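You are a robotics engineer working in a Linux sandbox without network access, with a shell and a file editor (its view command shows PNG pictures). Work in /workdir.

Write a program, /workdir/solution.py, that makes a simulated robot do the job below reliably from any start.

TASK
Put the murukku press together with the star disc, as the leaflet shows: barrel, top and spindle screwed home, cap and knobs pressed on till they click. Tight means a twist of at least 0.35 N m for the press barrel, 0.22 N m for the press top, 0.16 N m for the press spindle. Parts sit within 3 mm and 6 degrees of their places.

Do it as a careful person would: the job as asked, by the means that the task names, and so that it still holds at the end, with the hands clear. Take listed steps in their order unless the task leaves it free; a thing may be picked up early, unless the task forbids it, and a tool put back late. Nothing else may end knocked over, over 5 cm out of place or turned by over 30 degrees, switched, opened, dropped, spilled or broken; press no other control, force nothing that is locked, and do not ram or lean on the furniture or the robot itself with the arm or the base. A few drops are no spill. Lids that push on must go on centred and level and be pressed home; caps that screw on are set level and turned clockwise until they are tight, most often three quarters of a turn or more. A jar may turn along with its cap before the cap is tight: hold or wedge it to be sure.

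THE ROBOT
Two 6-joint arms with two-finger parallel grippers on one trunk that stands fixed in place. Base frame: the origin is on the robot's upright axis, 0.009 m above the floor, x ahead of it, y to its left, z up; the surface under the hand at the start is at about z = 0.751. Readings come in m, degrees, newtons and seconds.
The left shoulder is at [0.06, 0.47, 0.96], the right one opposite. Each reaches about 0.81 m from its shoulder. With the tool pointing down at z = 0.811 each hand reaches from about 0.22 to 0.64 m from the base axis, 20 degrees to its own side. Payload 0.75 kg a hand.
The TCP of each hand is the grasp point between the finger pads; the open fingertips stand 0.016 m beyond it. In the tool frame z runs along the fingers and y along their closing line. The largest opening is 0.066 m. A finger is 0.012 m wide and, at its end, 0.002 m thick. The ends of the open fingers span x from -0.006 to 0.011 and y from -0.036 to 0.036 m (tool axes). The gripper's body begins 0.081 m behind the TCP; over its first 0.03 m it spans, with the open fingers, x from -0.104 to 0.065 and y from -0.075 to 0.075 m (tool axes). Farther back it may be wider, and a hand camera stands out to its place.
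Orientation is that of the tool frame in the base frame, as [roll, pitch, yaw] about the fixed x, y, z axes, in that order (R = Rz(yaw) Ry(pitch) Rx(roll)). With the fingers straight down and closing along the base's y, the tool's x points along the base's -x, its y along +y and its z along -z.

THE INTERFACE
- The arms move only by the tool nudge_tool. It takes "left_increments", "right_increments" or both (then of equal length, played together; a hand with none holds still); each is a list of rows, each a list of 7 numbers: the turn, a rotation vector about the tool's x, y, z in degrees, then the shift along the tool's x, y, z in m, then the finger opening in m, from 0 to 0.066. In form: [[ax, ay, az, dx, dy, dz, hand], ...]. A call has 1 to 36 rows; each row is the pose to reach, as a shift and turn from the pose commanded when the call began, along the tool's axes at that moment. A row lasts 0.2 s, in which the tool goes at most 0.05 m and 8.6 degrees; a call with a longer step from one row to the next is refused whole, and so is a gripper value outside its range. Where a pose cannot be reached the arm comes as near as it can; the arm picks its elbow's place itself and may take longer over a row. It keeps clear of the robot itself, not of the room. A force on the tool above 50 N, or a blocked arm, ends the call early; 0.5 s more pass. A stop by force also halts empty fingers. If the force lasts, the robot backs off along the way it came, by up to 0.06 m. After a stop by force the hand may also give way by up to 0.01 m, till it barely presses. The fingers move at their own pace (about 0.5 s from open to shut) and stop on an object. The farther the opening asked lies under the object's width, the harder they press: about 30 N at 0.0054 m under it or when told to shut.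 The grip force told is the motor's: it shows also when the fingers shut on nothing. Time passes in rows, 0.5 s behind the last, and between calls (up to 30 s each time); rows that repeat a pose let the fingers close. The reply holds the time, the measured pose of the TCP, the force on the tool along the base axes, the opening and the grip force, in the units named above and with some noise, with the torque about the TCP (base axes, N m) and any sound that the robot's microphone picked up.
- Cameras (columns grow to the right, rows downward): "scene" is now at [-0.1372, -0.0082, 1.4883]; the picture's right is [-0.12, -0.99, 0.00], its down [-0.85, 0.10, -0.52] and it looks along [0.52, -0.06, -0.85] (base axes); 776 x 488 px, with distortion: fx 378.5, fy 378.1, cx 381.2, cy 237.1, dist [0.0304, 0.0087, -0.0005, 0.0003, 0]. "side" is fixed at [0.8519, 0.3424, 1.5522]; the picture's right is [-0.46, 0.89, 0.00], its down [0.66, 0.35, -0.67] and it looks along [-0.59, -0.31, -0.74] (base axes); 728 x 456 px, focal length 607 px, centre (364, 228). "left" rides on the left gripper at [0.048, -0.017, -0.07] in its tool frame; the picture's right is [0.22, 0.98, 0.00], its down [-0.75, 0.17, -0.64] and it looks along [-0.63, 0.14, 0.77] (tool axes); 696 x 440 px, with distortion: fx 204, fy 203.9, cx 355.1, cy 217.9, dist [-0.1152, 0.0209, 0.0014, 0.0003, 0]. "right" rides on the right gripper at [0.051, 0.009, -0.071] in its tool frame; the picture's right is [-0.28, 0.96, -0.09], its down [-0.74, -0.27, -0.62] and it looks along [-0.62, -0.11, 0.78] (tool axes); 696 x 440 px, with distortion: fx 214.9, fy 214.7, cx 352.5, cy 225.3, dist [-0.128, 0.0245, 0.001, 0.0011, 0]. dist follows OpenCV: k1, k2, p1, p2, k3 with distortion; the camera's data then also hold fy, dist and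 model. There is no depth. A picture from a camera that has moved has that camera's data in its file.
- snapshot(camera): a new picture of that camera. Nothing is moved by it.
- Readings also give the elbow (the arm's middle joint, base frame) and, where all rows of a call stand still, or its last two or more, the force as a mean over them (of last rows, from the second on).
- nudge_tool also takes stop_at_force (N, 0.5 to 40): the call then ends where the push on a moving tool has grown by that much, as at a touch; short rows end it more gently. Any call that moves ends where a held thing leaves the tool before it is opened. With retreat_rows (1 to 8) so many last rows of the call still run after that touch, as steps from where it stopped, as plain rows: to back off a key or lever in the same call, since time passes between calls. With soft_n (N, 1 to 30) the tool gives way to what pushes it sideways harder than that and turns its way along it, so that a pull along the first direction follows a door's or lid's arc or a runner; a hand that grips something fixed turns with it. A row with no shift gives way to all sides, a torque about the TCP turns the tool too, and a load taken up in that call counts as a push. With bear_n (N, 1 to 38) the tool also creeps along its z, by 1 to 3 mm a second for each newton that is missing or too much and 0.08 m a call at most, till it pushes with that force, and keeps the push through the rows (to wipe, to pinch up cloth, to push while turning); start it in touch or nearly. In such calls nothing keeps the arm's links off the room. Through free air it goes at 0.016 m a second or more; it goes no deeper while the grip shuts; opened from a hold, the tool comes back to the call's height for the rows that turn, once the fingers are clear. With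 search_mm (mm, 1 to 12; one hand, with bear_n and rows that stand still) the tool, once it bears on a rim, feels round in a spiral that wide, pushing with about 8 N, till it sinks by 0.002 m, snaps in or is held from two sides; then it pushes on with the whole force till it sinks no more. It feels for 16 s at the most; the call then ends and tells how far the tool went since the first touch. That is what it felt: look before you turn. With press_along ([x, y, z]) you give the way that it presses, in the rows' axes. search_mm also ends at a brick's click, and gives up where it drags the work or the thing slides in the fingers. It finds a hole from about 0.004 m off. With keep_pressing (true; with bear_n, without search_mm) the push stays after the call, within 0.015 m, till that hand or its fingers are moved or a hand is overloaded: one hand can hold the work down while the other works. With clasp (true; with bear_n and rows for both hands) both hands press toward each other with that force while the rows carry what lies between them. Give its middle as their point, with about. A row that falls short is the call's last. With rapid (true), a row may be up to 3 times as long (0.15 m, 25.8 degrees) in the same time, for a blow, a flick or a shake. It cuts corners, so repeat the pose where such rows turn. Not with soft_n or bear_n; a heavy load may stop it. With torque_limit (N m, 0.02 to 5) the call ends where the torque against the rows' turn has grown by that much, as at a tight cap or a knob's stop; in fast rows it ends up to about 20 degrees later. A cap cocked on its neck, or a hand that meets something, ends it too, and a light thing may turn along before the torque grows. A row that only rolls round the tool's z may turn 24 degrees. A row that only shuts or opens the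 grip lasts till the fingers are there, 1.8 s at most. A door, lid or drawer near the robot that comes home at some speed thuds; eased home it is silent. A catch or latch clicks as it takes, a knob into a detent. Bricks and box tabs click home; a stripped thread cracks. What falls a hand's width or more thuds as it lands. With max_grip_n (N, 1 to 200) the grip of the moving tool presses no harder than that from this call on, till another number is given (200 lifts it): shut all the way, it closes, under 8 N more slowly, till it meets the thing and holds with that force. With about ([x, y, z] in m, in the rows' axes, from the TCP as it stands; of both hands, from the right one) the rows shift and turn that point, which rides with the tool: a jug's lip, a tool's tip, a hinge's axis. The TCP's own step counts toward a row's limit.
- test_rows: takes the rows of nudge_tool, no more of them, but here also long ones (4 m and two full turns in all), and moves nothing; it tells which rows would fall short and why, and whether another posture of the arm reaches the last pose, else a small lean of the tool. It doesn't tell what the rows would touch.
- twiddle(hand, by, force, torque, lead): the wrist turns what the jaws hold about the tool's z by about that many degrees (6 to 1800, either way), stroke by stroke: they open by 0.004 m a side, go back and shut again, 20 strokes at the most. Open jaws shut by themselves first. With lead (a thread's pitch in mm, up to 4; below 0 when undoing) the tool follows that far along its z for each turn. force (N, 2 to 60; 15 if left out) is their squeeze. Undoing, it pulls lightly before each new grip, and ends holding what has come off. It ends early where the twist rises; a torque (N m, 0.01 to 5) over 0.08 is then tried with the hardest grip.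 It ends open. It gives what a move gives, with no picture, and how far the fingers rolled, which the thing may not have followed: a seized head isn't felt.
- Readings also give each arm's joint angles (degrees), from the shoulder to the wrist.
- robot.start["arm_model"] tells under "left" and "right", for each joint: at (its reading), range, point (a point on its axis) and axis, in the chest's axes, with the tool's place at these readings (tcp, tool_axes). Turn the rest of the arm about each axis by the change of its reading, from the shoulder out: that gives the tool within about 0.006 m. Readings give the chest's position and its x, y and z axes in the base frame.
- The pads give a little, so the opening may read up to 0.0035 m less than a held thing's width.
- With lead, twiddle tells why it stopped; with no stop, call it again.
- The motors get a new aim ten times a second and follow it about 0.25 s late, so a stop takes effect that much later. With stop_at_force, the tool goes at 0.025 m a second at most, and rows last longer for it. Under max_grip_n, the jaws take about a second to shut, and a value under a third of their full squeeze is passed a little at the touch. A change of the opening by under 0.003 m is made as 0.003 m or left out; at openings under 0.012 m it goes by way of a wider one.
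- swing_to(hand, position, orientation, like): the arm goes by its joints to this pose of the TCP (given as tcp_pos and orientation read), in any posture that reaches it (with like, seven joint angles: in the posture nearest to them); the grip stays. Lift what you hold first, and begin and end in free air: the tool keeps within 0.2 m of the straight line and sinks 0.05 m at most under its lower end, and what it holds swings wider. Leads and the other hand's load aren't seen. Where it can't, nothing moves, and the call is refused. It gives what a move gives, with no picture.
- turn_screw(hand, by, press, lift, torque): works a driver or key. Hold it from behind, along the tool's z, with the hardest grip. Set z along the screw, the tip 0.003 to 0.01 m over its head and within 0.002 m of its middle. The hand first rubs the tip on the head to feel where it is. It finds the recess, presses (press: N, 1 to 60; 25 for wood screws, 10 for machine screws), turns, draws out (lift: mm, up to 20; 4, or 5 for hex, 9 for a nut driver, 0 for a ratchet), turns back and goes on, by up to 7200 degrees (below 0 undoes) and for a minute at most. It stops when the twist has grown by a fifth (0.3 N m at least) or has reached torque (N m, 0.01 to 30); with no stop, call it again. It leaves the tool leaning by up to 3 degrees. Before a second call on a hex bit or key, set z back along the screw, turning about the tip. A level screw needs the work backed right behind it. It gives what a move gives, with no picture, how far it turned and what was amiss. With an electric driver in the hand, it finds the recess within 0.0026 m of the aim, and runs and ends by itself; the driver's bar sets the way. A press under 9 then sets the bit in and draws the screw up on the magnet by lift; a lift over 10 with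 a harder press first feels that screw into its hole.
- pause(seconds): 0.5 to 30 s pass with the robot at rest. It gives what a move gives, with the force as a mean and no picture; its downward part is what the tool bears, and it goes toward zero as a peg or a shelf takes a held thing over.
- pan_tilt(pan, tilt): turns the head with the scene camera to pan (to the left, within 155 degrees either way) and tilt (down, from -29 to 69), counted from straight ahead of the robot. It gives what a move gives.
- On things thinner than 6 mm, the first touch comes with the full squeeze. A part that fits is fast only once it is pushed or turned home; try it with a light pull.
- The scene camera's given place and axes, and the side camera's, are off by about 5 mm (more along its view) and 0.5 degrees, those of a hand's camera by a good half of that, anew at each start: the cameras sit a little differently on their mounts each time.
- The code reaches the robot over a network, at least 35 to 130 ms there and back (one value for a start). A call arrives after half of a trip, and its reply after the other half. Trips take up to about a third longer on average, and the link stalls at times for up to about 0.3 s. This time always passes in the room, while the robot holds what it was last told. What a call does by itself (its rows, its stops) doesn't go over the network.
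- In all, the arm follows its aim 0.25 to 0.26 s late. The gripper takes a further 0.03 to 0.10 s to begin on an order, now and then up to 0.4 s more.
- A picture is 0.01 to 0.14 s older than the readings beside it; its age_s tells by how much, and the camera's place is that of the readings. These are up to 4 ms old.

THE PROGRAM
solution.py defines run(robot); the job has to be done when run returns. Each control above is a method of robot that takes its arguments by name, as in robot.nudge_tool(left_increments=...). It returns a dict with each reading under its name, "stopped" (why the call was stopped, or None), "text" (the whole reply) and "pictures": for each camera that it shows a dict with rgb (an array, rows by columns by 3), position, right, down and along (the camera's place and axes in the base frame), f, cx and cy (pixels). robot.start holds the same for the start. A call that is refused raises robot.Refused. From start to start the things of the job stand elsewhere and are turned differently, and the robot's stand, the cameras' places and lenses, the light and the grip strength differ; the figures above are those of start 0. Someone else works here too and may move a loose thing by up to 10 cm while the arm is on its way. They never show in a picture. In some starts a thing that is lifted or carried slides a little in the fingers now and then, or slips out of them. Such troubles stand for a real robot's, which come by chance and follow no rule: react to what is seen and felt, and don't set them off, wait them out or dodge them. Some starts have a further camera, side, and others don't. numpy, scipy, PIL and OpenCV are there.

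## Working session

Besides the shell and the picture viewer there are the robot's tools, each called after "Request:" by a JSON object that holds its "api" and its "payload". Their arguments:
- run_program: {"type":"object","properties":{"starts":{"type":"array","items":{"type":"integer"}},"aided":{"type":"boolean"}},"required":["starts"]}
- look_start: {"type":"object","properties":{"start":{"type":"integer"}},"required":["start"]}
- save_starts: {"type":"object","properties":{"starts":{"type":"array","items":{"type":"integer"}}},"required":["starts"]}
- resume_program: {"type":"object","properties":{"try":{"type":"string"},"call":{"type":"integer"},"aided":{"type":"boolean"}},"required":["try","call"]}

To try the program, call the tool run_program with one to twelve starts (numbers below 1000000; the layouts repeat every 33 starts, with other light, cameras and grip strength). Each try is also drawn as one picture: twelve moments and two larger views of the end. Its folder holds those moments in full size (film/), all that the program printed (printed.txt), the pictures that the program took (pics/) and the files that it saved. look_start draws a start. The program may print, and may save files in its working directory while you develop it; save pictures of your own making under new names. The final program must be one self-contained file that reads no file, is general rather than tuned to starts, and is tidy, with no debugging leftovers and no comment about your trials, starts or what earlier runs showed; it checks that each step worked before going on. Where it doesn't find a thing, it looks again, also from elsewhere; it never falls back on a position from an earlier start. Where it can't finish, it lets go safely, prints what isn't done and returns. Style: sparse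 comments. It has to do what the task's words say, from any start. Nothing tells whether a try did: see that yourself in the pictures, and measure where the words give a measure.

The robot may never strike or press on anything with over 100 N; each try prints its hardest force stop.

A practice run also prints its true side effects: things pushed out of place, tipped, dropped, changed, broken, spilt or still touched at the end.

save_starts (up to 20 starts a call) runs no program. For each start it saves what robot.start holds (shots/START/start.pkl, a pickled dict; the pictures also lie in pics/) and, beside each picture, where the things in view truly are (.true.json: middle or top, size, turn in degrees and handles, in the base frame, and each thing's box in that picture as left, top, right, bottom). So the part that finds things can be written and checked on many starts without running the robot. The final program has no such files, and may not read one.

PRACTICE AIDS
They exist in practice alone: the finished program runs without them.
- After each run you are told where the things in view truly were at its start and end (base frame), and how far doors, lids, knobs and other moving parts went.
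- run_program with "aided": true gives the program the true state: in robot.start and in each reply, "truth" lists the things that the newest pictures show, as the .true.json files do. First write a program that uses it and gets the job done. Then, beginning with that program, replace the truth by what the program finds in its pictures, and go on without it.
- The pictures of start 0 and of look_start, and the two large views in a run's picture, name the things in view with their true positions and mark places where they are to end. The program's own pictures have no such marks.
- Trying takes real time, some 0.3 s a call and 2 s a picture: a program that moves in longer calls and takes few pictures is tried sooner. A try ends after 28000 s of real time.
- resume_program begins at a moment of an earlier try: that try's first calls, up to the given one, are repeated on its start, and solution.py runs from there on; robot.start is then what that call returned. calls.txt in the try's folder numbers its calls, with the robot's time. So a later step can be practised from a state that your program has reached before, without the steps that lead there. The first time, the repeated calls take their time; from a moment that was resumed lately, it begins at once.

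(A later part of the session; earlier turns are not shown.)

```bash
cd /workdir; ls; wc -l src/*.py; cat src/70_fitting.py
```

```text
__pycache__
dev
exp_base.py
kin.py
lib.py
mk.sh
mont.py
off.py
pics
plot.py
pushes
py
runs
sfm.py
shots
show
solution.py
src
start0
tmp
   196 src/10_geom.py
    24 src/15_hand.py
   145 src/20_view.py
   216 src/25_shapes.py
    25 src/26_parts.py
   169 src/30_calib.py
   186 src/40_arm.py
   135 src/45_bench.py
    55 src/50_survey.py
   249 src/55_find.py
   203 src/60_grasp.py
   140 src/65_postures.py
   432 src/70_fitting.py
    13 src/80_run.py
  2188 total


# ---------------------------------------------------------------- fitting a part

# The part that each goes on, and the heights on it (mm) where its foot enters, is let go and ends.
Seat = namedtuple('Seat', 'under entry rest home')
SEATS = {'disc': Seat('stand', 76, 82, 64.6), 'barrel': Seat('stand', 76, 72.8, 66.3), 'piston': Seat('barrel', 75, 25, 0),
         'top': Seat('barrel', 75, 69.2, 63.3), 'spindle': Seat('top', 34.3, 29.6, 9.9),
         'handle': Seat('spindle', 81, 70.6, 61), 'cap': Seat('spindle', 81, 75.3, 74.8), 'knob': Seat('handle', 24, 9, 8.5)}
# A thread's pitch, the height over which the part is gripped and its width there (mm), the twist when tight (N m), and
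# how hard and in what steps the hand bears down (N): the fingertips find a ledge on all but the spindle.
Thread = namedtuple('Thread', 'pitch ledge width tight push ramp')
THREADS = {'barrel': Thread(2, 17, 50, 0.35, 34, 4.2), 'top': Thread(2, 16, 26, 0.22, 34, 4.2),
           'spindle': Thread(4.9, 49.5, 22, 0.16, 12, 0.65)}


class Fitting:
    """One part's way from the table to its place on the press."""

    def __init__(self, bench, kind):
        self.bench, self.bot, self.kind, self.seat = bench, bench.bot, kind, SEATS[kind]
        self.arm, self.part, self.twist, self.x, self.misses, self.rounds = None, None, 0, 0, 0, 0
        self.arc = 75 * (kind == 'spindle')
        self.rises = np.linspace(0, max(self.seat.entry - self.seat.rest, 0) + 24, 3) * MM
        self.onward = cache(self.onward)
        if kind == 'knob':
            away_from = next((t.middle for t in bench.press if t.kind == 'knob'), 0 * X)
            self.x = max((PIN, -PIN), key=lambda x: norm(bench.part('handle').point(0, x) - away_from))

    def spot(self, height):
        return self.bench.part(self.seat.under).point(height, self.x)

    def offset(self, part):
        """How far the part's foot is off the axis, and how high, in mm."""
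        off = (pos(part.at) - self.spot(0)) / MM / self.bench.scale
        return norm(off[:2]), off[2]

    @property
    def carried(self):
        if not self.arm.holding:
            raise Trouble('it slipped out of the fingers')
        return self.arm.load.moved(self.arm.at @ self.arm.load.at)

    def onward(self, arm, hold):
        there = Thing(self.kind, pose(self.spot(self.seat.rest)), self.bench.scale)
        costs = grasp_costs(self.bench, arm, grasps(there, hold, LEANS, np.arange(0, 360, 15) * DEG),
                            opening_for(there, hold, 8), self.rises)
        return with_arc(costs, self.arc // 15).min(1) + 1.3 * abs(LEANS - BEST_LEAN.get(self.kind, 40 * DEG))

    def fetch(self):
        bench = self.bench
        for _ in range(8):
            for arm in self.bot.arms:
                bench.park(arm)
            if self.misses < 2 and not any(t.kind == self.kind for t in bench.loose):
                search(bench)
            things = [t for t in bench.loose if t.kind == self.kind]
            if not things:
                self.misses += 1
                raise Trouble('it is not to be seen')
            grasp, rest = min((plan_grasp(bench, t, self.onward) for t in things), key=lambda g: g.cost), None
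            if grasp.cost > 18:
                cost, first, place = min((plan_shift(bench, t, self.onward) for t in things), key=lambda plan: plan[0])
                if cost + 6 < grasp.cost:
                    grasp, rest = first, place
            if not grasp.arm:
                bench.loose, self.misses = [t for t in bench.loose if t not in things], self.misses + 1
                raise Trouble('no hand can take hold of it')
            note('  grasp', grasp.cost, grasp.arm.name, grasp.hold[:3], np.arccos(-axis_of(grasp.tool) @ axis_of(grasp.thing.at)) / DEG, bool(rest))
            self.arm = grasp.arm
            if pick_up(bench, grasp):
                if not rest:
                    return
                set_down(bench, self.arm, rest)
            elif len(bench.snags) % 3 == 2 and bench.snags[-1] is grasp:
                bench.loose = [t for t in bench.loose if t.kind != self.kind]
        raise Trouble('it could not be picked up')

    def views(self, others):
        views = [arm.look() for arm in self.bot.arms if norm(pos(arm.at) - self.spot(self.seat.entry)) < 0.22]
        if not views:
            raise Trouble('no camera gets a view of the press')
        return sight_press(self.bench, views, others)

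    def sight_load(self, widely=False):
        """Finds anew how the load sits in the fingers, as seen against its seat."""
        arm, load = self.arm, self.arm.load
        views = [view.relative(arm.at) for view in self.views([self.carried])]
        press = [thing.moved(inverse(arm.at) @ thing.at) for thing in self.bench.press]
        slips = np.array([0, -11, 11, -23, 23, -36, 36] if widely else [0]) * DEG
        guesses = [load.moved(turned(load.at, about(1, slip), load.point(arm.hold.height))) for slip in slips]
        load, score = likeliest(guesses, views, 2.5 * MM, np.array([1.5, 2.5, 1.5]) * (1 + widely) * DEG, press)
        if score < 0.16:
            raise Trouble('it is not seen in the fingers')
        arm.load = load
        note('  load', self.bot.robot.n, (pos(self.carried.at) - self.spot(self.seat.entry)) / MM, self.carried.tilt / DEG)

    def aimed(self, height):
        """The tool pose, near the present one, that holds the load upright at this height over its seat."""
        r = uprighting(axis_of(self.carried.at)) @ rot(self.arm.at)
        return pose(self.spot(height) - r @ pos(self.arm.load.at), r)

    def offer(self):
        """Brings the load over its seat, with the other hand looking on."""
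        bench, arm = self.bench, self.arm
        for _ in range(3):
            bench.park(arm.other)
            tool = place_for(bench, arm, pose(self.spot(self.seat.rest)), self.rises, self.arc)
            bench.go(arm, arm.solve(shifted(tool, self.rises[-1] * Z), arm.solve(tool)[4]), arm.load)
            arm.plans = list(self.first_stroke(tool))
            bench.placed = [self.carried, arm.load.moved(tool @ arm.load.at)]
            watch(bench, arm.other, self.spot(self.seat.entry + 8))
            bench.placed = []
            self.sight_load(widely=True)
            if self.carried.tilt < 7 * DEG:
                return
        raise Trouble('it keeps slipping in the fingers')

    def lowest(self):
        """How low the load may be taken; the disc and the piston go as far as the fingers can follow."""
        if self.kind not in ('disc', 'piston'):
            return self.seat.rest - 2.5
        heights = np.arange(self.seat.rest + 5, self.seat.home, -0.5)
        fingers = apply(np.array([self.aimed(h) for h in heights]), hand_balls(self.arm.opening + 6 * MM)[:, :3])
        room = self.bench.part(self.seat.under).distance(fingers).min(1)
        return heights[np.minimum.accumulate(room) > 2.5 * MM].min(initial=heights[0])

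    def lower(self, aside):
        """Lets the load down into its seat. Tells if it went in."""
        arm, entry, lowest = self.arm, self.seat.entry, self.lowest()
        hover = max(entry + 2.8, lowest)
        if self.offset(self.carried)[1] < entry:
            arm.move(shifted(arm.at, (self.spot(hover + 4) - pos(self.carried.at)) * Z), 0.006)
        arm.move(self.aimed(hover + 4), 0.006)
        self.sight_load()
        ok = arm.settle(shifted(self.aimed(hover), aside), self.spot(hover), 10, up=1.4 * MM)
        note('  settled', ok, (pos(self.carried.at) - self.spot(entry)) / MM)
        if self.kind == 'disc':
            return self.offset(self.carried)[0] < 0.9
        bias, stalls, height = arm.bias, 0, self.offset(self.carried)[1]
        while stalls < 6 and height > lowest + 1.5:
            goal = max(height - (2.5 if height > entry - 4 else 6), lowest)
            arm.creep(shifted(self.aimed(goal), aside), self.spot(goal))
            height, before = self.offset(self.carried)[1], height
            stalls = 0 if before - height > 0.5 else stalls + (1 if height > entry + 1.2 else 3)
            note('    down', (pos(self.carried.at) - self.spot(entry)) / MM, arm.force[2])
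        arm.bias = bias
        self.sight_load()
        return self.seated()

    def seated(self):
        """Tells if the load is in its seat. The spindle's thread may catch at its very tip."""
        (off, height), (_, entry, rest, _) = self.offset(self.carried), self.seat
        highest = entry + 1.5 if self.kind == 'spindle' else rest + min(2.2, 0.55 * (entry - rest))
        return height < highest and off < 1.8 + 0.3 * max(entry - height - 2.5, 0)

    def first_stroke(self, tool):
        """The postures of a clockwise turn from this tool pose, as far as the arm gets."""
        path = self.arm.solve(turned(tool, about(2, -np.arange(0, self.arc + 1, STRIDE) * DEG), self.spot(0)), self.arm.q[4])
        good = (self.arm.slack(path) > 0) & (abs(np.diff(path, axis=0, prepend=path[:1])).max(1) < 30 * DEG)
        good &= self.bench.gaps(self.arm, path, self.arm.opening + 0.01).min(1) > 2 * MM
        return path[:max(np.cumprod(good).sum(), 1)]

    def insert(self):
        arm = self.arm
        self.offer()
        self.bot.heard = ''
        for reach, heading in [(0, 0), (0, 0), (0.8, 0), (0.8, 120), (0.8, 240), (1.3, 60), (1.3, 180), (1.3, 300)]:
            if self.lower(reach * MM * about(2, heading * DEG)[:, 0]):
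                break
        else:
            raise Trouble('it does not go in')
        if self.arc:
            arm.follow(self.first_stroke(self.aimed(self.offset(self.carried)[1] - 4)))
        if self.kind == 'cap':
            self.push(40)
        self.part, self.bench.placed = self.carried, [self.carried]
        draw_back(arm, arm.opening + (0.006 if self.kind == 'piston' else 0.011))
        self.inspect()

    def inspect(self):
        """Finds how the part sits on the press."""
        (_, entry, rest, home), height = self.seat, self.offset(self.part)[1]
        heights = [np.clip(height, home, entry)] if self.kind in THREADS else sorted({home, min(rest, entry), height})
        upright = uprighting(axis_of(self.part.at)) @ rot(self.part.at)
        guesses = [self.part.moved(pose(self.spot(height), upright)) for height in heights]
        views = self.views(guesses[:1])
        guesses = [self.part.moved(pose(self.spot(height), about(2, yaw * DEG) @ upright))
                   for height, yaw in grid(heights, range(0, 180 if self.kind == 'handle' else 1, 12))]
        part, score = likeliest(guesses, views, np.array([0.7, 0.7, 3]) * MM, np.array([1.5, 1.5, 4]) * DEG, self.bench.press)
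        note('  INSPECT', self.bot.robot.n, self.offset(part)[0], self.offset(part)[1] - self.seat.home, part.tilt / DEG, score)
        if score < (0.25 if self.kind in ('barrel', 'top') else 0.16):
            raise Trouble('it is not seen on the press')
        self.part, self.bench.placed = part, [part]

    @property
    def home(self):
        off, height = self.offset(self.part)
        return off < 2.2 and -4 < height - self.seat.home < 2.2 and self.part.tilt < 5 * DEG

    def push(self, most):
        """Presses down ever harder till it clicks; off the axis, a little inward and clockwise, so the press stays put."""
        arm = self.arm
        aim, q, start = arm.aim, arm.q, pos(arm.at)
        inward = (self.bench.press[0].middle - self.spot(0)) * [1, 1, 0] / (PIN * MM)
        way = 0.2 * inward + 0.1 * np.cross(Z, inward) + 0.12 * unit((start - arm.shoulder) * [1, 1, 0]) - Z
        for asked in [*np.arange(3, min(most, 36), 4), most]:
            drift = (pos(arm.at) - start) * [1, 1, 0]
            note('    push', asked, (pos(arm.at) - start) / MM, arm.force[2], self.bot.heard)
            if 'snap' in self.bot.heard or norm(drift) > 6 * MM or (start - pos(arm.at))[2] > 6 * MM:
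                break
            if arm.send([aim + arm.bending(q, np.r_[asked * way - 0.8 * drift / MM, 0, 0, 0])] * 3):
                break
        arm.follow([q])

    def clear(self):
        """Parks both arms, the one farther from the press first."""
        for arm in sorted(self.bot.arms, key=lambda arm: arm is self.arm):
            self.bench.park(arm)

    def look_again(self):
        watch(self.bench, self.arm.other, self.spot(self.seat.entry))
        self.inspect()

    def take_hold(self, tool, width, opening):
        """Grips the part, higher up if the fingers meet its ledge. Returns how much higher, in mm."""
        for lift in (0, 2.5, 5, 7.5):
            target = shifted(tool, lift * MM * Z)
            self.arm.move(target)
            self.arm.settle(target, pos(target), 3, across=0.6 * MM, up=MM)
            if abs(self.arm.grip(0) - width + MM) < 3 * MM:
                return lift
            self.arm.grip(opening)
        raise Trouble('the fingers did not close on it')

    def screw(self):
        """Turns the part, stroke by stroke, down its thread. Returns the twist that it took in the end."""
        bench, (pitch, ledge, width, tight, *_), home = self.bench, THREADS[self.kind], self.seat.home
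        width, height = width * MM * bench.scale, self.offset(self.part)[1]
        opening, rise = min(width + 0.014, WIDE), self.part.height - ledge * MM + 0.01
        self.clear()
        arm, stroke = self.arm, _ = plan_strokes(bench, self.part, ledge, opening)
        # The twist is read true only with the wrist in the plane of the arm.
        aside = np.cross(axis_of(stroke), unit(self.spot(0) - arm.shoulder))[:, 2]
        probe = np.argmin(abs(aside[1:-1]) - 1e-4 * np.arange(len(stroke) - 2))
        lead, counted, limit, best, tries, snug = pitch * STRIDE / 360, height, tight + 0.05, 0, 0, False
        for number in range(60):
            to_go = int((min(height, counted + 1) - home) / lead)
            ending = snug or to_go < probe + 8
            last = probe if ending else min(len(stroke) - 1, to_go)
            first = last if snug else max(last - max(to_go, 10), 0)
            start = shifted(stroke[first], self.spot(height))
            if number:
                back = np.linspace(done, first, abs(done - first) + 1).round().astype(int)
                arm.track(arm.solve(shifted(stroke[back], self.spot(height + 4)), 1), 0)
            else:
                come_down(bench, arm, start, opening, rise, 1)
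            lift = self.take_hold(start, width, opening)
            height, counted = height + lift, counted + lift
            sunk = lead * np.arange(last - first + 1)
            path = arm.solve(shifted(stroke[first:last + 1], self.spot(height) - sunk[:, None] * MM * Z), 1)
            stopped = not snug and arm.follow(path, 2, 4, torque_limit=limit)
            reached = norm(path - arm.q).argmin()
            height, counted, done = height - sunk[reached], min(counted, height) - 0.7 * sunk[reached], first + reached
            note('  stroke', self.bot.robot.n, height + sunk[reached] - home, reached, last - first, step_between(arm.tool(path[reached]), arm.at)[:3] / MM, arm.twist(self.spot(0)), arm.opening / MM, stopped and self.bot.reply['stopped'][:30])
            due = snug or ending and not stopped and (min(height, counted + 1) < home - 0.3 or arm.twist(self.spot(0)) > 0.13)
            twist = self.tighten(tight + 0.17) if due else 0
            best, tries = max(best, twist), tries + (twist > min(tight - 0.03, 0.2))
            if twist > tight + 0.17 - 0.04 * tries or tries > 3 or counted < home - 1 - 1.5 * pitch:
                break
            snug, limit = stopped and height < home + 1.5, limit + 0.07 * stopped
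            arm.grip(opening)
            arm.anchor()
            part = self.part.moved(pose(self.spot(max(height, home))))
            views = self.views([part])
            part = part.moved(pose(self.spot(max(height, home))))
            self.part = part.fitted(views, np.array([0.1, 0.1, 2]) * MM, others=bench.press)
            height = np.clip(self.offset(self.part)[1], home, self.seat.entry)
        draw_back(arm, opening, rise)
        self.part = self.part.moved(pose(self.spot(max(height, home))))
        bench.placed = [self.part]
        note('  TIGHT', twist)
        return best

    def tighten(self, wanted):
        """Twists the gripped part, bearing down harder while the stand turns along. Returns the twist that it took."""
        *_, most, ramp = THREADS[self.kind]
        arm, foot, start, twists, push = self.arm, self.spot(0), self.arm.at, [0, 0], most / 3
        ahead = arm.relaxed() - arm.q
        for step in range(16):
            tool = turned(start, about(2, -1.25 * step * DEG), foot)
            drift = pos(arm.at) - pos(tool)
            q = arm.solve(shifted(tool, max(drift[2], -6 * MM) * Z), 1)
            force = -push * Z - 0.5 * drift * [1, 1, 0] / MM
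            if arm.send([q + ahead + arm.bending(q, np.r_[force, 0, 0, 0])] * 4):
                break
            twists.append(arm.twist(foot))
            note('    twist', step, arm.twist(foot), push, arm.force, (step_between(start, arm.at) / np.r_[[MM] * 3, [DEG] * 3])[[0, 1, 2, 5]])
            if min(twists[-2:]) > wanted or step > 3 and max(twists[-3:]) < 0.12:
                break
            push = min(push + min(ramp * (twists[-1] < twists[-2] + 0.1), 0.6 * (38 - norm(arm.force))), most)
        arm.send([arm.q + ahead] * 2)
        self.bench.press = [t.moved(shifted(t.at, drift * [1, 1, 0])) for t in self.bench.press]
        return sorted(twists)[-2]

    def drop_handle(self):
        """Pushes the bar round with a fingertip, so that the handle drops once it matches the hexagon."""
        angles = heading_of(rot(self.part.at)[:, 0]) + np.linspace(50, -50, 46) * DEG
        self.clear()
        self.bench.placed = []
        paths = [self.spot(self.seat.rest + 3.5) + 0.026 * self.bench.scale * about(2, angles + end)[..., 0] for end in (0, np.pi)]
        arm, tools = self.arm, _ = plan_touch(self.bench, paths)
        self.bench.placed = [self.part]
        come_down(self.bench, arm, tools[0], 0)
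        arm.move(tools[0], 0.005)
        arm.settle(tools[0], pos(tools[0]), 3, across=MM, up=0.7 * MM)
        arm.follow(arm.solve(tools, arm.q[4]))
        draw_back(arm, 0)
        arm.grip(WIDE)
        self.look_again()

    def press_on(self, most):
        """Presses on the part's top with shut fingertips."""
        self.clear()
        top = apply(self.part.at, self.part.height * Z)
        arm, (tool,) = self.arm, _ = plan_touch(self.bench, [top[None]])
        corners = apply(tool, np.vstack([FINGER[0], FINGER[0] * [1, -1, 1]]))
        tool = shifted(tool, top - corners[corners[:, 2] < corners[:, 2].min() + 0.3 * MM].mean(0))
        come_down(self.bench, arm, tool, 0)
        arm.move(shifted(tool, 0.004 * Z), 0.005)
        arm.settle(shifted(tool, 0.003 * Z), pos(tool), 4, across=0.6 * MM)
        arm.move(shifted(tool, -0.002 * Z), 0.002)
        self.push(most)
        draw_back(arm, 0)
        arm.grip(WIDE)
        self.look_again()

    def pinch(self):
        """Squeezes the knob onto the bar between the fingers; a push from above would lever the cap off."""
        self.clear()
        arm, tool = self.arm, _ = plan_pinch(self.bench, (self.spot(0) + self.part.point(31)) / 2)
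        arm.grip(WIDE)
        self.bench.go(arm, arm.solve(tool @ pose(-0.035 * Z), arm.solve(tool)[4]))
        arm.move(tool)
        arm.settle(tool, pos(tool), 3, across=0.8 * MM, up=MM)
        arm.grip(0)
        arm.send([arm.aim] * 4)
        note('  pinch', arm.name, step_between(tool, arm.at)[:3] / MM, arm.opening / MM / self.bench.scale, self.bot.heard)
        draw_back(arm, WIDE, 0.035)
        self.look_again()

    def fasten(self):
        if self.kind in THREADS:
            if not self.home or self.twist < THREADS[self.kind].tight:
                self.twist, self.rounds = self.screw(), self.rounds + 1
                self.look_again()
            if self.twist < THREADS[self.kind].tight:
                if self.rounds < 2 or not self.home:
                    raise Trouble('it is not tight')
                self.bench.doubts.append(f'The {self.kind} is home, but was not felt to be tight.')
        elif self.kind == 'handle' and not self.home:
            self.drop_handle()
        elif self.kind in ('cap', 'knob') and 'snap' not in self.bot.heard:
            self.rounds += 1
            if self.kind == 'knob' and self.rounds % 3:
                self.pinch()
            else:
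                self.press_on(min(38 + 6 * self.rounds, 60) if self.kind == 'cap' else 44)
            if 'snap' not in self.bot.heard:
                raise Trouble('it did not click')
        elif not self.home:
            self.press_on(6)
        if not self.home:
            raise Trouble('it does not sit in its place')

    def lodged(self):
        if self.offset(self.carried)[0] < 3:
            with suppress(Trouble):
                self.sight_load(widely=True)
                return self.carried.tilt < 6 * DEG and self.seated()
        return False

    def recover(self):
        """Frees the hands and finds out where the part has got to."""
        bench, arm = self.bench, self.arm
        if arm and arm.load and (not arm.holding or self.lodged()):
            part, arm.load = arm.load.moved(arm.at @ arm.load.at), None
            self.part = part if self.offset(part)[0] < 30 else None
        free_hands(bench)
        if bench.lost:
            search(bench)
        if self.part:
            bench.placed = [self.part.moved(pose(self.spot(min(self.offset(self.part)[1], self.seat.entry)), rot(self.part.at)))]
            for arm in self.bot.arms:
                watch(bench, arm, self.spot(self.seat.entry))
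            try:
                self.inspect()
            except Trouble:
                self.part = self.part if bench.lost or self.twist else None
            self.clear()
        if bench.lost:
            raise Trouble('the press is not to be seen')
        if self.part and (self.part.tilt > 6 * DEG or self.offset(self.part)[0] > 3) and self.kind != 'disc':
            bench.loose.append(self.part)
            self.part = None
        bench.placed = [self.part] if self.part else []

    def carry_out(self):
        for attempt in range(7):
            try:
                if attempt:
                    self.recover()
                if not self.part:
                    self.fetch()
                    self.insert()
                self.fasten()
                break
            except Trouble as trouble:
                print(f'{self.kind}: {trouble}')
                note('TROUBLE', self.bot.robot.n, trouble)
        else:
            raise Trouble(f'the {self.kind} could not be fitted')
        yaw = heading_of(rot(self.part.at)[:, 0])
        height = (self.offset(self.part)[1] + self.seat.home) / 2
        self.bench.press.append(self.part.moved(pose(self.spot(height), about(2, yaw))))
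        self.bench.placed, self.bench.snags = [], []
        self.clear()
        if self.kind == 'knob' and 'pop' in self.bot.heard:
            cap = Fitting(self.bench, 'cap')
            cap.part, self.bot.heard = self.bench.part('cap'), ''
            self.bench.press.remove(cap.part)
            cap.carry_out()
```

```bash
cd /workdir; cat src/60_grasp.py src/80_run.py
```

```text
# ---------------------------------------------------------------- picking up and setting down

PAD = np.array([3, 0, 16]) * MM
LEANS = np.arange(-170, 181, 10) * DEG
# Where a part is gripped: height and width there, how far the fingertips reach past that point (mm), a penalty, and
# how far that point lies off the part's axis.
Hold = namedtuple('Hold', 'height width bite penalty x', defaults=[0, 0])
HOLDS = {'disc': [Hold(1.2, 47.5, 3.5), Hold(1.2, 47.5, -3, 6)],
         'barrel': [Hold(48, 50, 9), Hold(62, 50, 7, 1), Hold(28, 50, 7, 1)],
         'piston': [Hold(65, 20, 6), Hold(46, 14, 4, 3), Hold(4.5, 42.4, 3, 3)],
         'top': [Hold(27, 26, 4), Hold(8, 57.6, 5, 2)],
         'spindle': [Hold(55, 22, 4), Hold(36, 10.8, 3, 2)],
         'handle': [Hold(7.5, 21.8, 3), Hold(8.5, 21.8, 2, 1), Hold(4, 21.8, 3, 2)],
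         'cap': [Hold(7, 17.6, 3), Hold(7, 17.6, 1.5, 1), Hold(3.5, 17.6, 2, 2)],
         'knob': [Hold(20.5, 22.8, 5), Hold(20.5, 22.8, 2.5, 1)]}
# These only serve to take a part to a better place.
MAKESHIFT_HOLDS = {'spindle': [Hold(24, 10.8, 3, 2), Hold(13, 10.8, 3, 3), Hold(68, 10.5, 3, 3)],
                   'handle': [Hold(18, 6.8, 3, 3, PIN), Hold(18, 6.8, 3, 3, -PIN), Hold(4.3, 13.6, 2, 3, 22),
                              Hold(4.3, 13.6, 2, 3, -22)]}
BEST_LEAN = {'disc': 5 * DEG, 'piston': 10 * DEG, 'top': 25 * DEG, 'handle': 20 * DEG, 'cap': 25 * DEG}
Grasp = namedtuple('Grasp', 'cost thing arm hold tool opening', defaults=[np.inf] + 5 * [None])


def grasps(thing, hold, leans, spins):
    """Tool poses (leans, spins) at a part. The lean is between the fingers and the part's axis."""
    r = about(2, spins) @ about(1, -np.asarray(leans, float))[:, None] @ DOWN
    return thing.at @ pose((hold.x * X + hold.height * Z) * MM * thing.scale - r @ (PAD - hold.bite * MM * Z), r)


def opening_for(thing, hold, spare):
    return min((hold.width * thing.scale + spare) * MM, WIDE)


def grasp_costs(bench, arm, tools, opening, rises, **options):
    roll = tools[..., 2, 1]
    sane = (axis_of(tools)[..., 2] < 0.2) & (abs(roll) < 0.55)
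    costs = np.full(sane.shape, np.inf)
    costs[sane] = bench.cost(arm, tools[sane], opening, rises, **options) + 8 * roll[sane] ** 2
    return costs


def plan_grasp(bench, thing, onward, skip=(), more_holds=()):
    """The best grasp; onward(arm, hold) tells for each lean what it costs to go on with it."""
    best = Grasp()
    for hold in (*HOLDS[thing.kind], *more_holds):
        across_bar = thing.kind == 'handle' and abs(hold.x) < PIN
        tools = grasps(thing, hold, LEANS, np.arange(0, 360, 180 if across_bar else 15) * DEG)
        tried = sum(5 * np.exp(-(((tools - g.tool) * [1.6, 1.6, 1.6, 60]) ** 2).sum((2, 3))) for g in bench.snags)
        for arm in bench.bot.arms:
            for spare, penalty in ((14, 0), (9, 0.5), (5, 1.5)):
                rest = onward(arm, hold) + hold.penalty + penalty
                some = rest < best.cost
                if some.any():
                    opening = opening_for(thing, hold, spare)
                    costs = grasp_costs(bench, arm, tools[some], opening, (0, 0.012, 0.028, 0.045), thing=thing, skip=skip)
                    costs += (rest[:, None] + tried)[some]
                    if costs.min() < best.cost:
                        best = Grasp(costs.min(), thing, arm, hold, tools[some].reshape(-1, 4, 4)[costs.argmin()], opening)
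    return best


def likeliest(guesses, views, shift, tilt, others):
    """The guess that the views bear out best once it is fitted, and how well; the first, unturned, wins a near tie."""
    scores, fits = zip(*(scan([guess], views, shift, tilt * (k > 0), others) for k, guess in enumerate(guesses[:1] + guesses)))
    best = np.argmax(scores * np.interp(np.arange(len(fits)), [0, 1, 2], [1.09, 1.04, 1]))
    note('   likeliest', best, scores[0], scores[best], scores[-1], (fits[best][0].middle - guesses[0].middle) / MM)
    return fits[best][0], scores[best]


def back_off(bench, grasp, snagged):
    """Leaves the part where it is. A grasp that has snagged is shunned from then on."""
    grasp.arm.grip(grasp.opening)
    grasp.arm.move(shifted(grasp.tool, 0.045 * Z))
    bench.snags += [grasp] * int(snagged)
    return False


def pick_up(bench, grasp):
    """Tells if the part was lifted; if it lay otherwise than was thought, another grasp is needed."""
    cost, thing, arm, hold, tool, opening = grasp
    bench.park(arm.other)
    arm.grip(opening + 0.01)
    bench.go(arm, arm.solve(shifted(tool, 0.045 * Z), arm.solve(tool)[4]))
    others, views, seen = [t for t in bench.solids if t is not thing], [], thing
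    tilt = 0 if thing.kind != 'handle' and np.sin(thing.tilt) < 0.02 else np.array([1.5, 1.5, 5]) * DEG
    for rise in (0.022, 0.005):
        views.append(arm.look())
        guesses = [seen] + [seen.flipped()] * (thing.kind in ('barrel', 'spindle', 'knob'))
        seen, score = likeliest(guesses, views, np.array([4, 4, 0.3]) * MM, tilt, others)
        target, gone = seen.at @ inverse(thing.at) @ tool, score < 0.16
        bench.loose = [t for t in bench.loose if t in others] + [seen] * (not gone)
        if (gone or norm(seen.middle - thing.middle) > 4 * MM or axis_of(seen.at) @ axis_of(thing.at) < 0.98
                or bench.cost(arm, target[None], opening, (0, 0.012), seen)[0] > 1.5 * cost + 1.5):
            return back_off(bench, grasp, gone)
        arm.asked = opening
        arm.move(shifted(target, rise * Z))
    if hold.bite < 0:
        # A flat part is taken with the fingertips on the ground.
        target = shifted(target, (hold.bite - 2.5) * MM * Z)
    for _ in range(5):
        if arm.creep(target, pos(target), 0.7 * MM, 0.7 * MM) or arm.force[2] > 14:
            break
    note('   at', step_between(target, arm.at)[:3] / MM, arm.force[2])
    if norm(pos(arm.at) - pos(target)) > 4.5 * MM:
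        return back_off(bench, grasp, True)
    held = seen.moved(inverse(arm.at) @ seen.at)
    gripped = held.point(hold.height, hold.x)
    squared = turn(np.cross(axis_of(held.at), unit(axis_of(held.at) * [1, 0, 1])))
    held = held.moved(shifted(turned(held.at, squared, gripped), -gripped * Y))
    misfit = arm.grip(0) - opening_for(thing, hold, -1)
    note('   grip', misfit / MM)
    if abs(misfit) > 3 * MM:
        return back_off(bench, grasp, True)
    bench.loose.remove(seen)
    arm.load, arm.hold = held, hold
    arm.move(shifted(target, 0.045 * Z), 0.007)
    return True


def place_for(bench, arm, at, rises, arc=0):
    """The tool pose that puts the load at this pose, turned about its own axis as suits the arm best."""
    tools = at @ pose(r=about(2, np.arange(0, 360, 7.5) * DEG)) @ inverse(arm.load.at)
    costs = with_arc(grasp_costs(bench, arm, tools, opening_for(arm.load, arm.hold, 8), rises), arc // 7.5)
    if not np.isfinite(costs.min()):
        raise Trouble('it is held so that it cannot be put in place')
    return tools[costs.argmin()]


def with_arc(costs, steps):
    """Costs over a full turn of spins, raised where the hand can't go on clockwise for so many steps."""
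    return costs + sum(np.minimum(np.roll(costs, k + 1, -1), 4) for k in range(int(steps))) / max(steps, 1)


def free_spots(bench, thing, margin=8 * MM):
    """Level places where the thing has room, the best first."""
    spots = apply(bench.front, grid(np.arange(0.045, 0.27, 0.015), np.arange(-0.42, 0.42, 0.015), [0]))
    rim = spots[:, None] + (thing.extent + 4 * MM) * about(2, np.arange(12) * 30 * DEG)[..., 0]
    spots[:, 2] = bench.ground(spots)
    spots = spots[np.ptp(bench.ground(rim), axis=1) == 0]
    room = np.min([norm((spots - t.middle)[:, :2]) - norm((t.skin() - t.middle)[:, :2]).max()
                   for t in bench.solids if t is not thing]
                  + [(spots - pos(bench.card)) @ axis_of(bench.card), 0.02 - bench.astray(spots),
                     (spots - pos(bench.front)) @ rot(bench.front)[:, 0]], 0) - thing.extent
    merit = np.minimum(room, 0.035) - 0.06 * norm(spots - pos(bench.press[0].at))
    chosen = []
    for k in np.argsort(-merit):
        if room[k] > margin and all(norm(spots[k] - spot) > 0.07 for spot in chosen):
            chosen.append(spots[k])
    return chosen


def ways_to_rest(thing, spot):
    tilts = [0] if thing.kind == 'handle' else [84] if thing.kind == 'spindle' else LOOKS[thing.kind][1][:2]
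    return [t.moved(shifted(t.at, spot)) for t in resting(thing.kind, thing.scale, tilts, 45 * DEG)]


def set_down(bench, arm, rest):
    tool = place_for(bench, arm, shifted(rest.at, MM * Z), (0, 0.02, 0.04))
    bench.park(arm.other)
    bench.go(arm, arm.solve(shifted(tool, 0.04 * Z), arm.solve(tool)[4]), arm.load)
    arm.move(shifted(tool, 0.006 * Z))
    arm.move(shifted(tool, -0.002 * Z), 0.002)
    if arm.holding:
        bench.loose.append(arm.load.moved(shifted(tool, -MM * Z) @ arm.load.at))
    arm.grip(arm.opening + 0.009)
    arm.load = None
    arm.move(shifted(tool, 0.04 * Z), 0.006)


def put_aside(bench, arm):
    """Sets the load down wherever that can be done, if need be close to other things or from a little way up."""
    for lift, margin in product(np.array([0, 4, 9, 25]) * MM, (8 * MM, -arm.load.extent / 2)):
        for spot in free_spots(bench, arm.load, margin):
            for rest in ways_to_rest(arm.load, spot + lift * Z):
                if bench.distance(rest.skin() + 6 * MM * Z).min() > 4 * MM:
                    try:
                        place_for(bench, arm, shifted(rest.at, MM * Z), (0, 0.02, 0.04))
                    except Trouble:
                        continue
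                    return set_down(bench, arm, rest)
    raise Trouble('there is no room to set it down')


def plan_shift(bench, thing, onward):
    """A grasp and a place to rest the thing, from where it can be taken as it has to be."""
    best, spins = (np.inf, None, None), np.arange(0, 360, 15) * DEG
    for spot in free_spots(bench, thing)[:10]:
        for rest in ways_to_rest(thing, spot):
            @cache
            def lowering(arm, hold, rest=rest):
                return grasp_costs(bench, arm, grasps(rest, hold, LEANS, spins), opening_for(thing, hold, 9),
                                   (0, 0.02, 0.045), skip=[thing]).min(1)

            first = plan_grasp(bench, thing, lowering, more_holds=MAKESHIFT_HOLDS.get(thing.kind, ()))
            if first.cost < best[0]:
                total = first.cost + plan_grasp(bench, rest, onward, [thing]).cost
                if total < best[0]:
                    best = total, first, rest
        if best[0] < 12:
            break
    return best


def run(robot):
    bench = Bench(Bot(robot))
    try:
        survey(bench)
        for kind in STEPS:
            Fitting(bench, kind).carry_out()
        print('The press is put together.', *bench.doubts)
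    except Trouble as trouble:
        print(f'Stopped: {trouble}. Not done:', ', '.join(STEPS[max(len(bench.press) - 1, 0):]))
        with suppress(Trouble):
            free_hands(bench)
```

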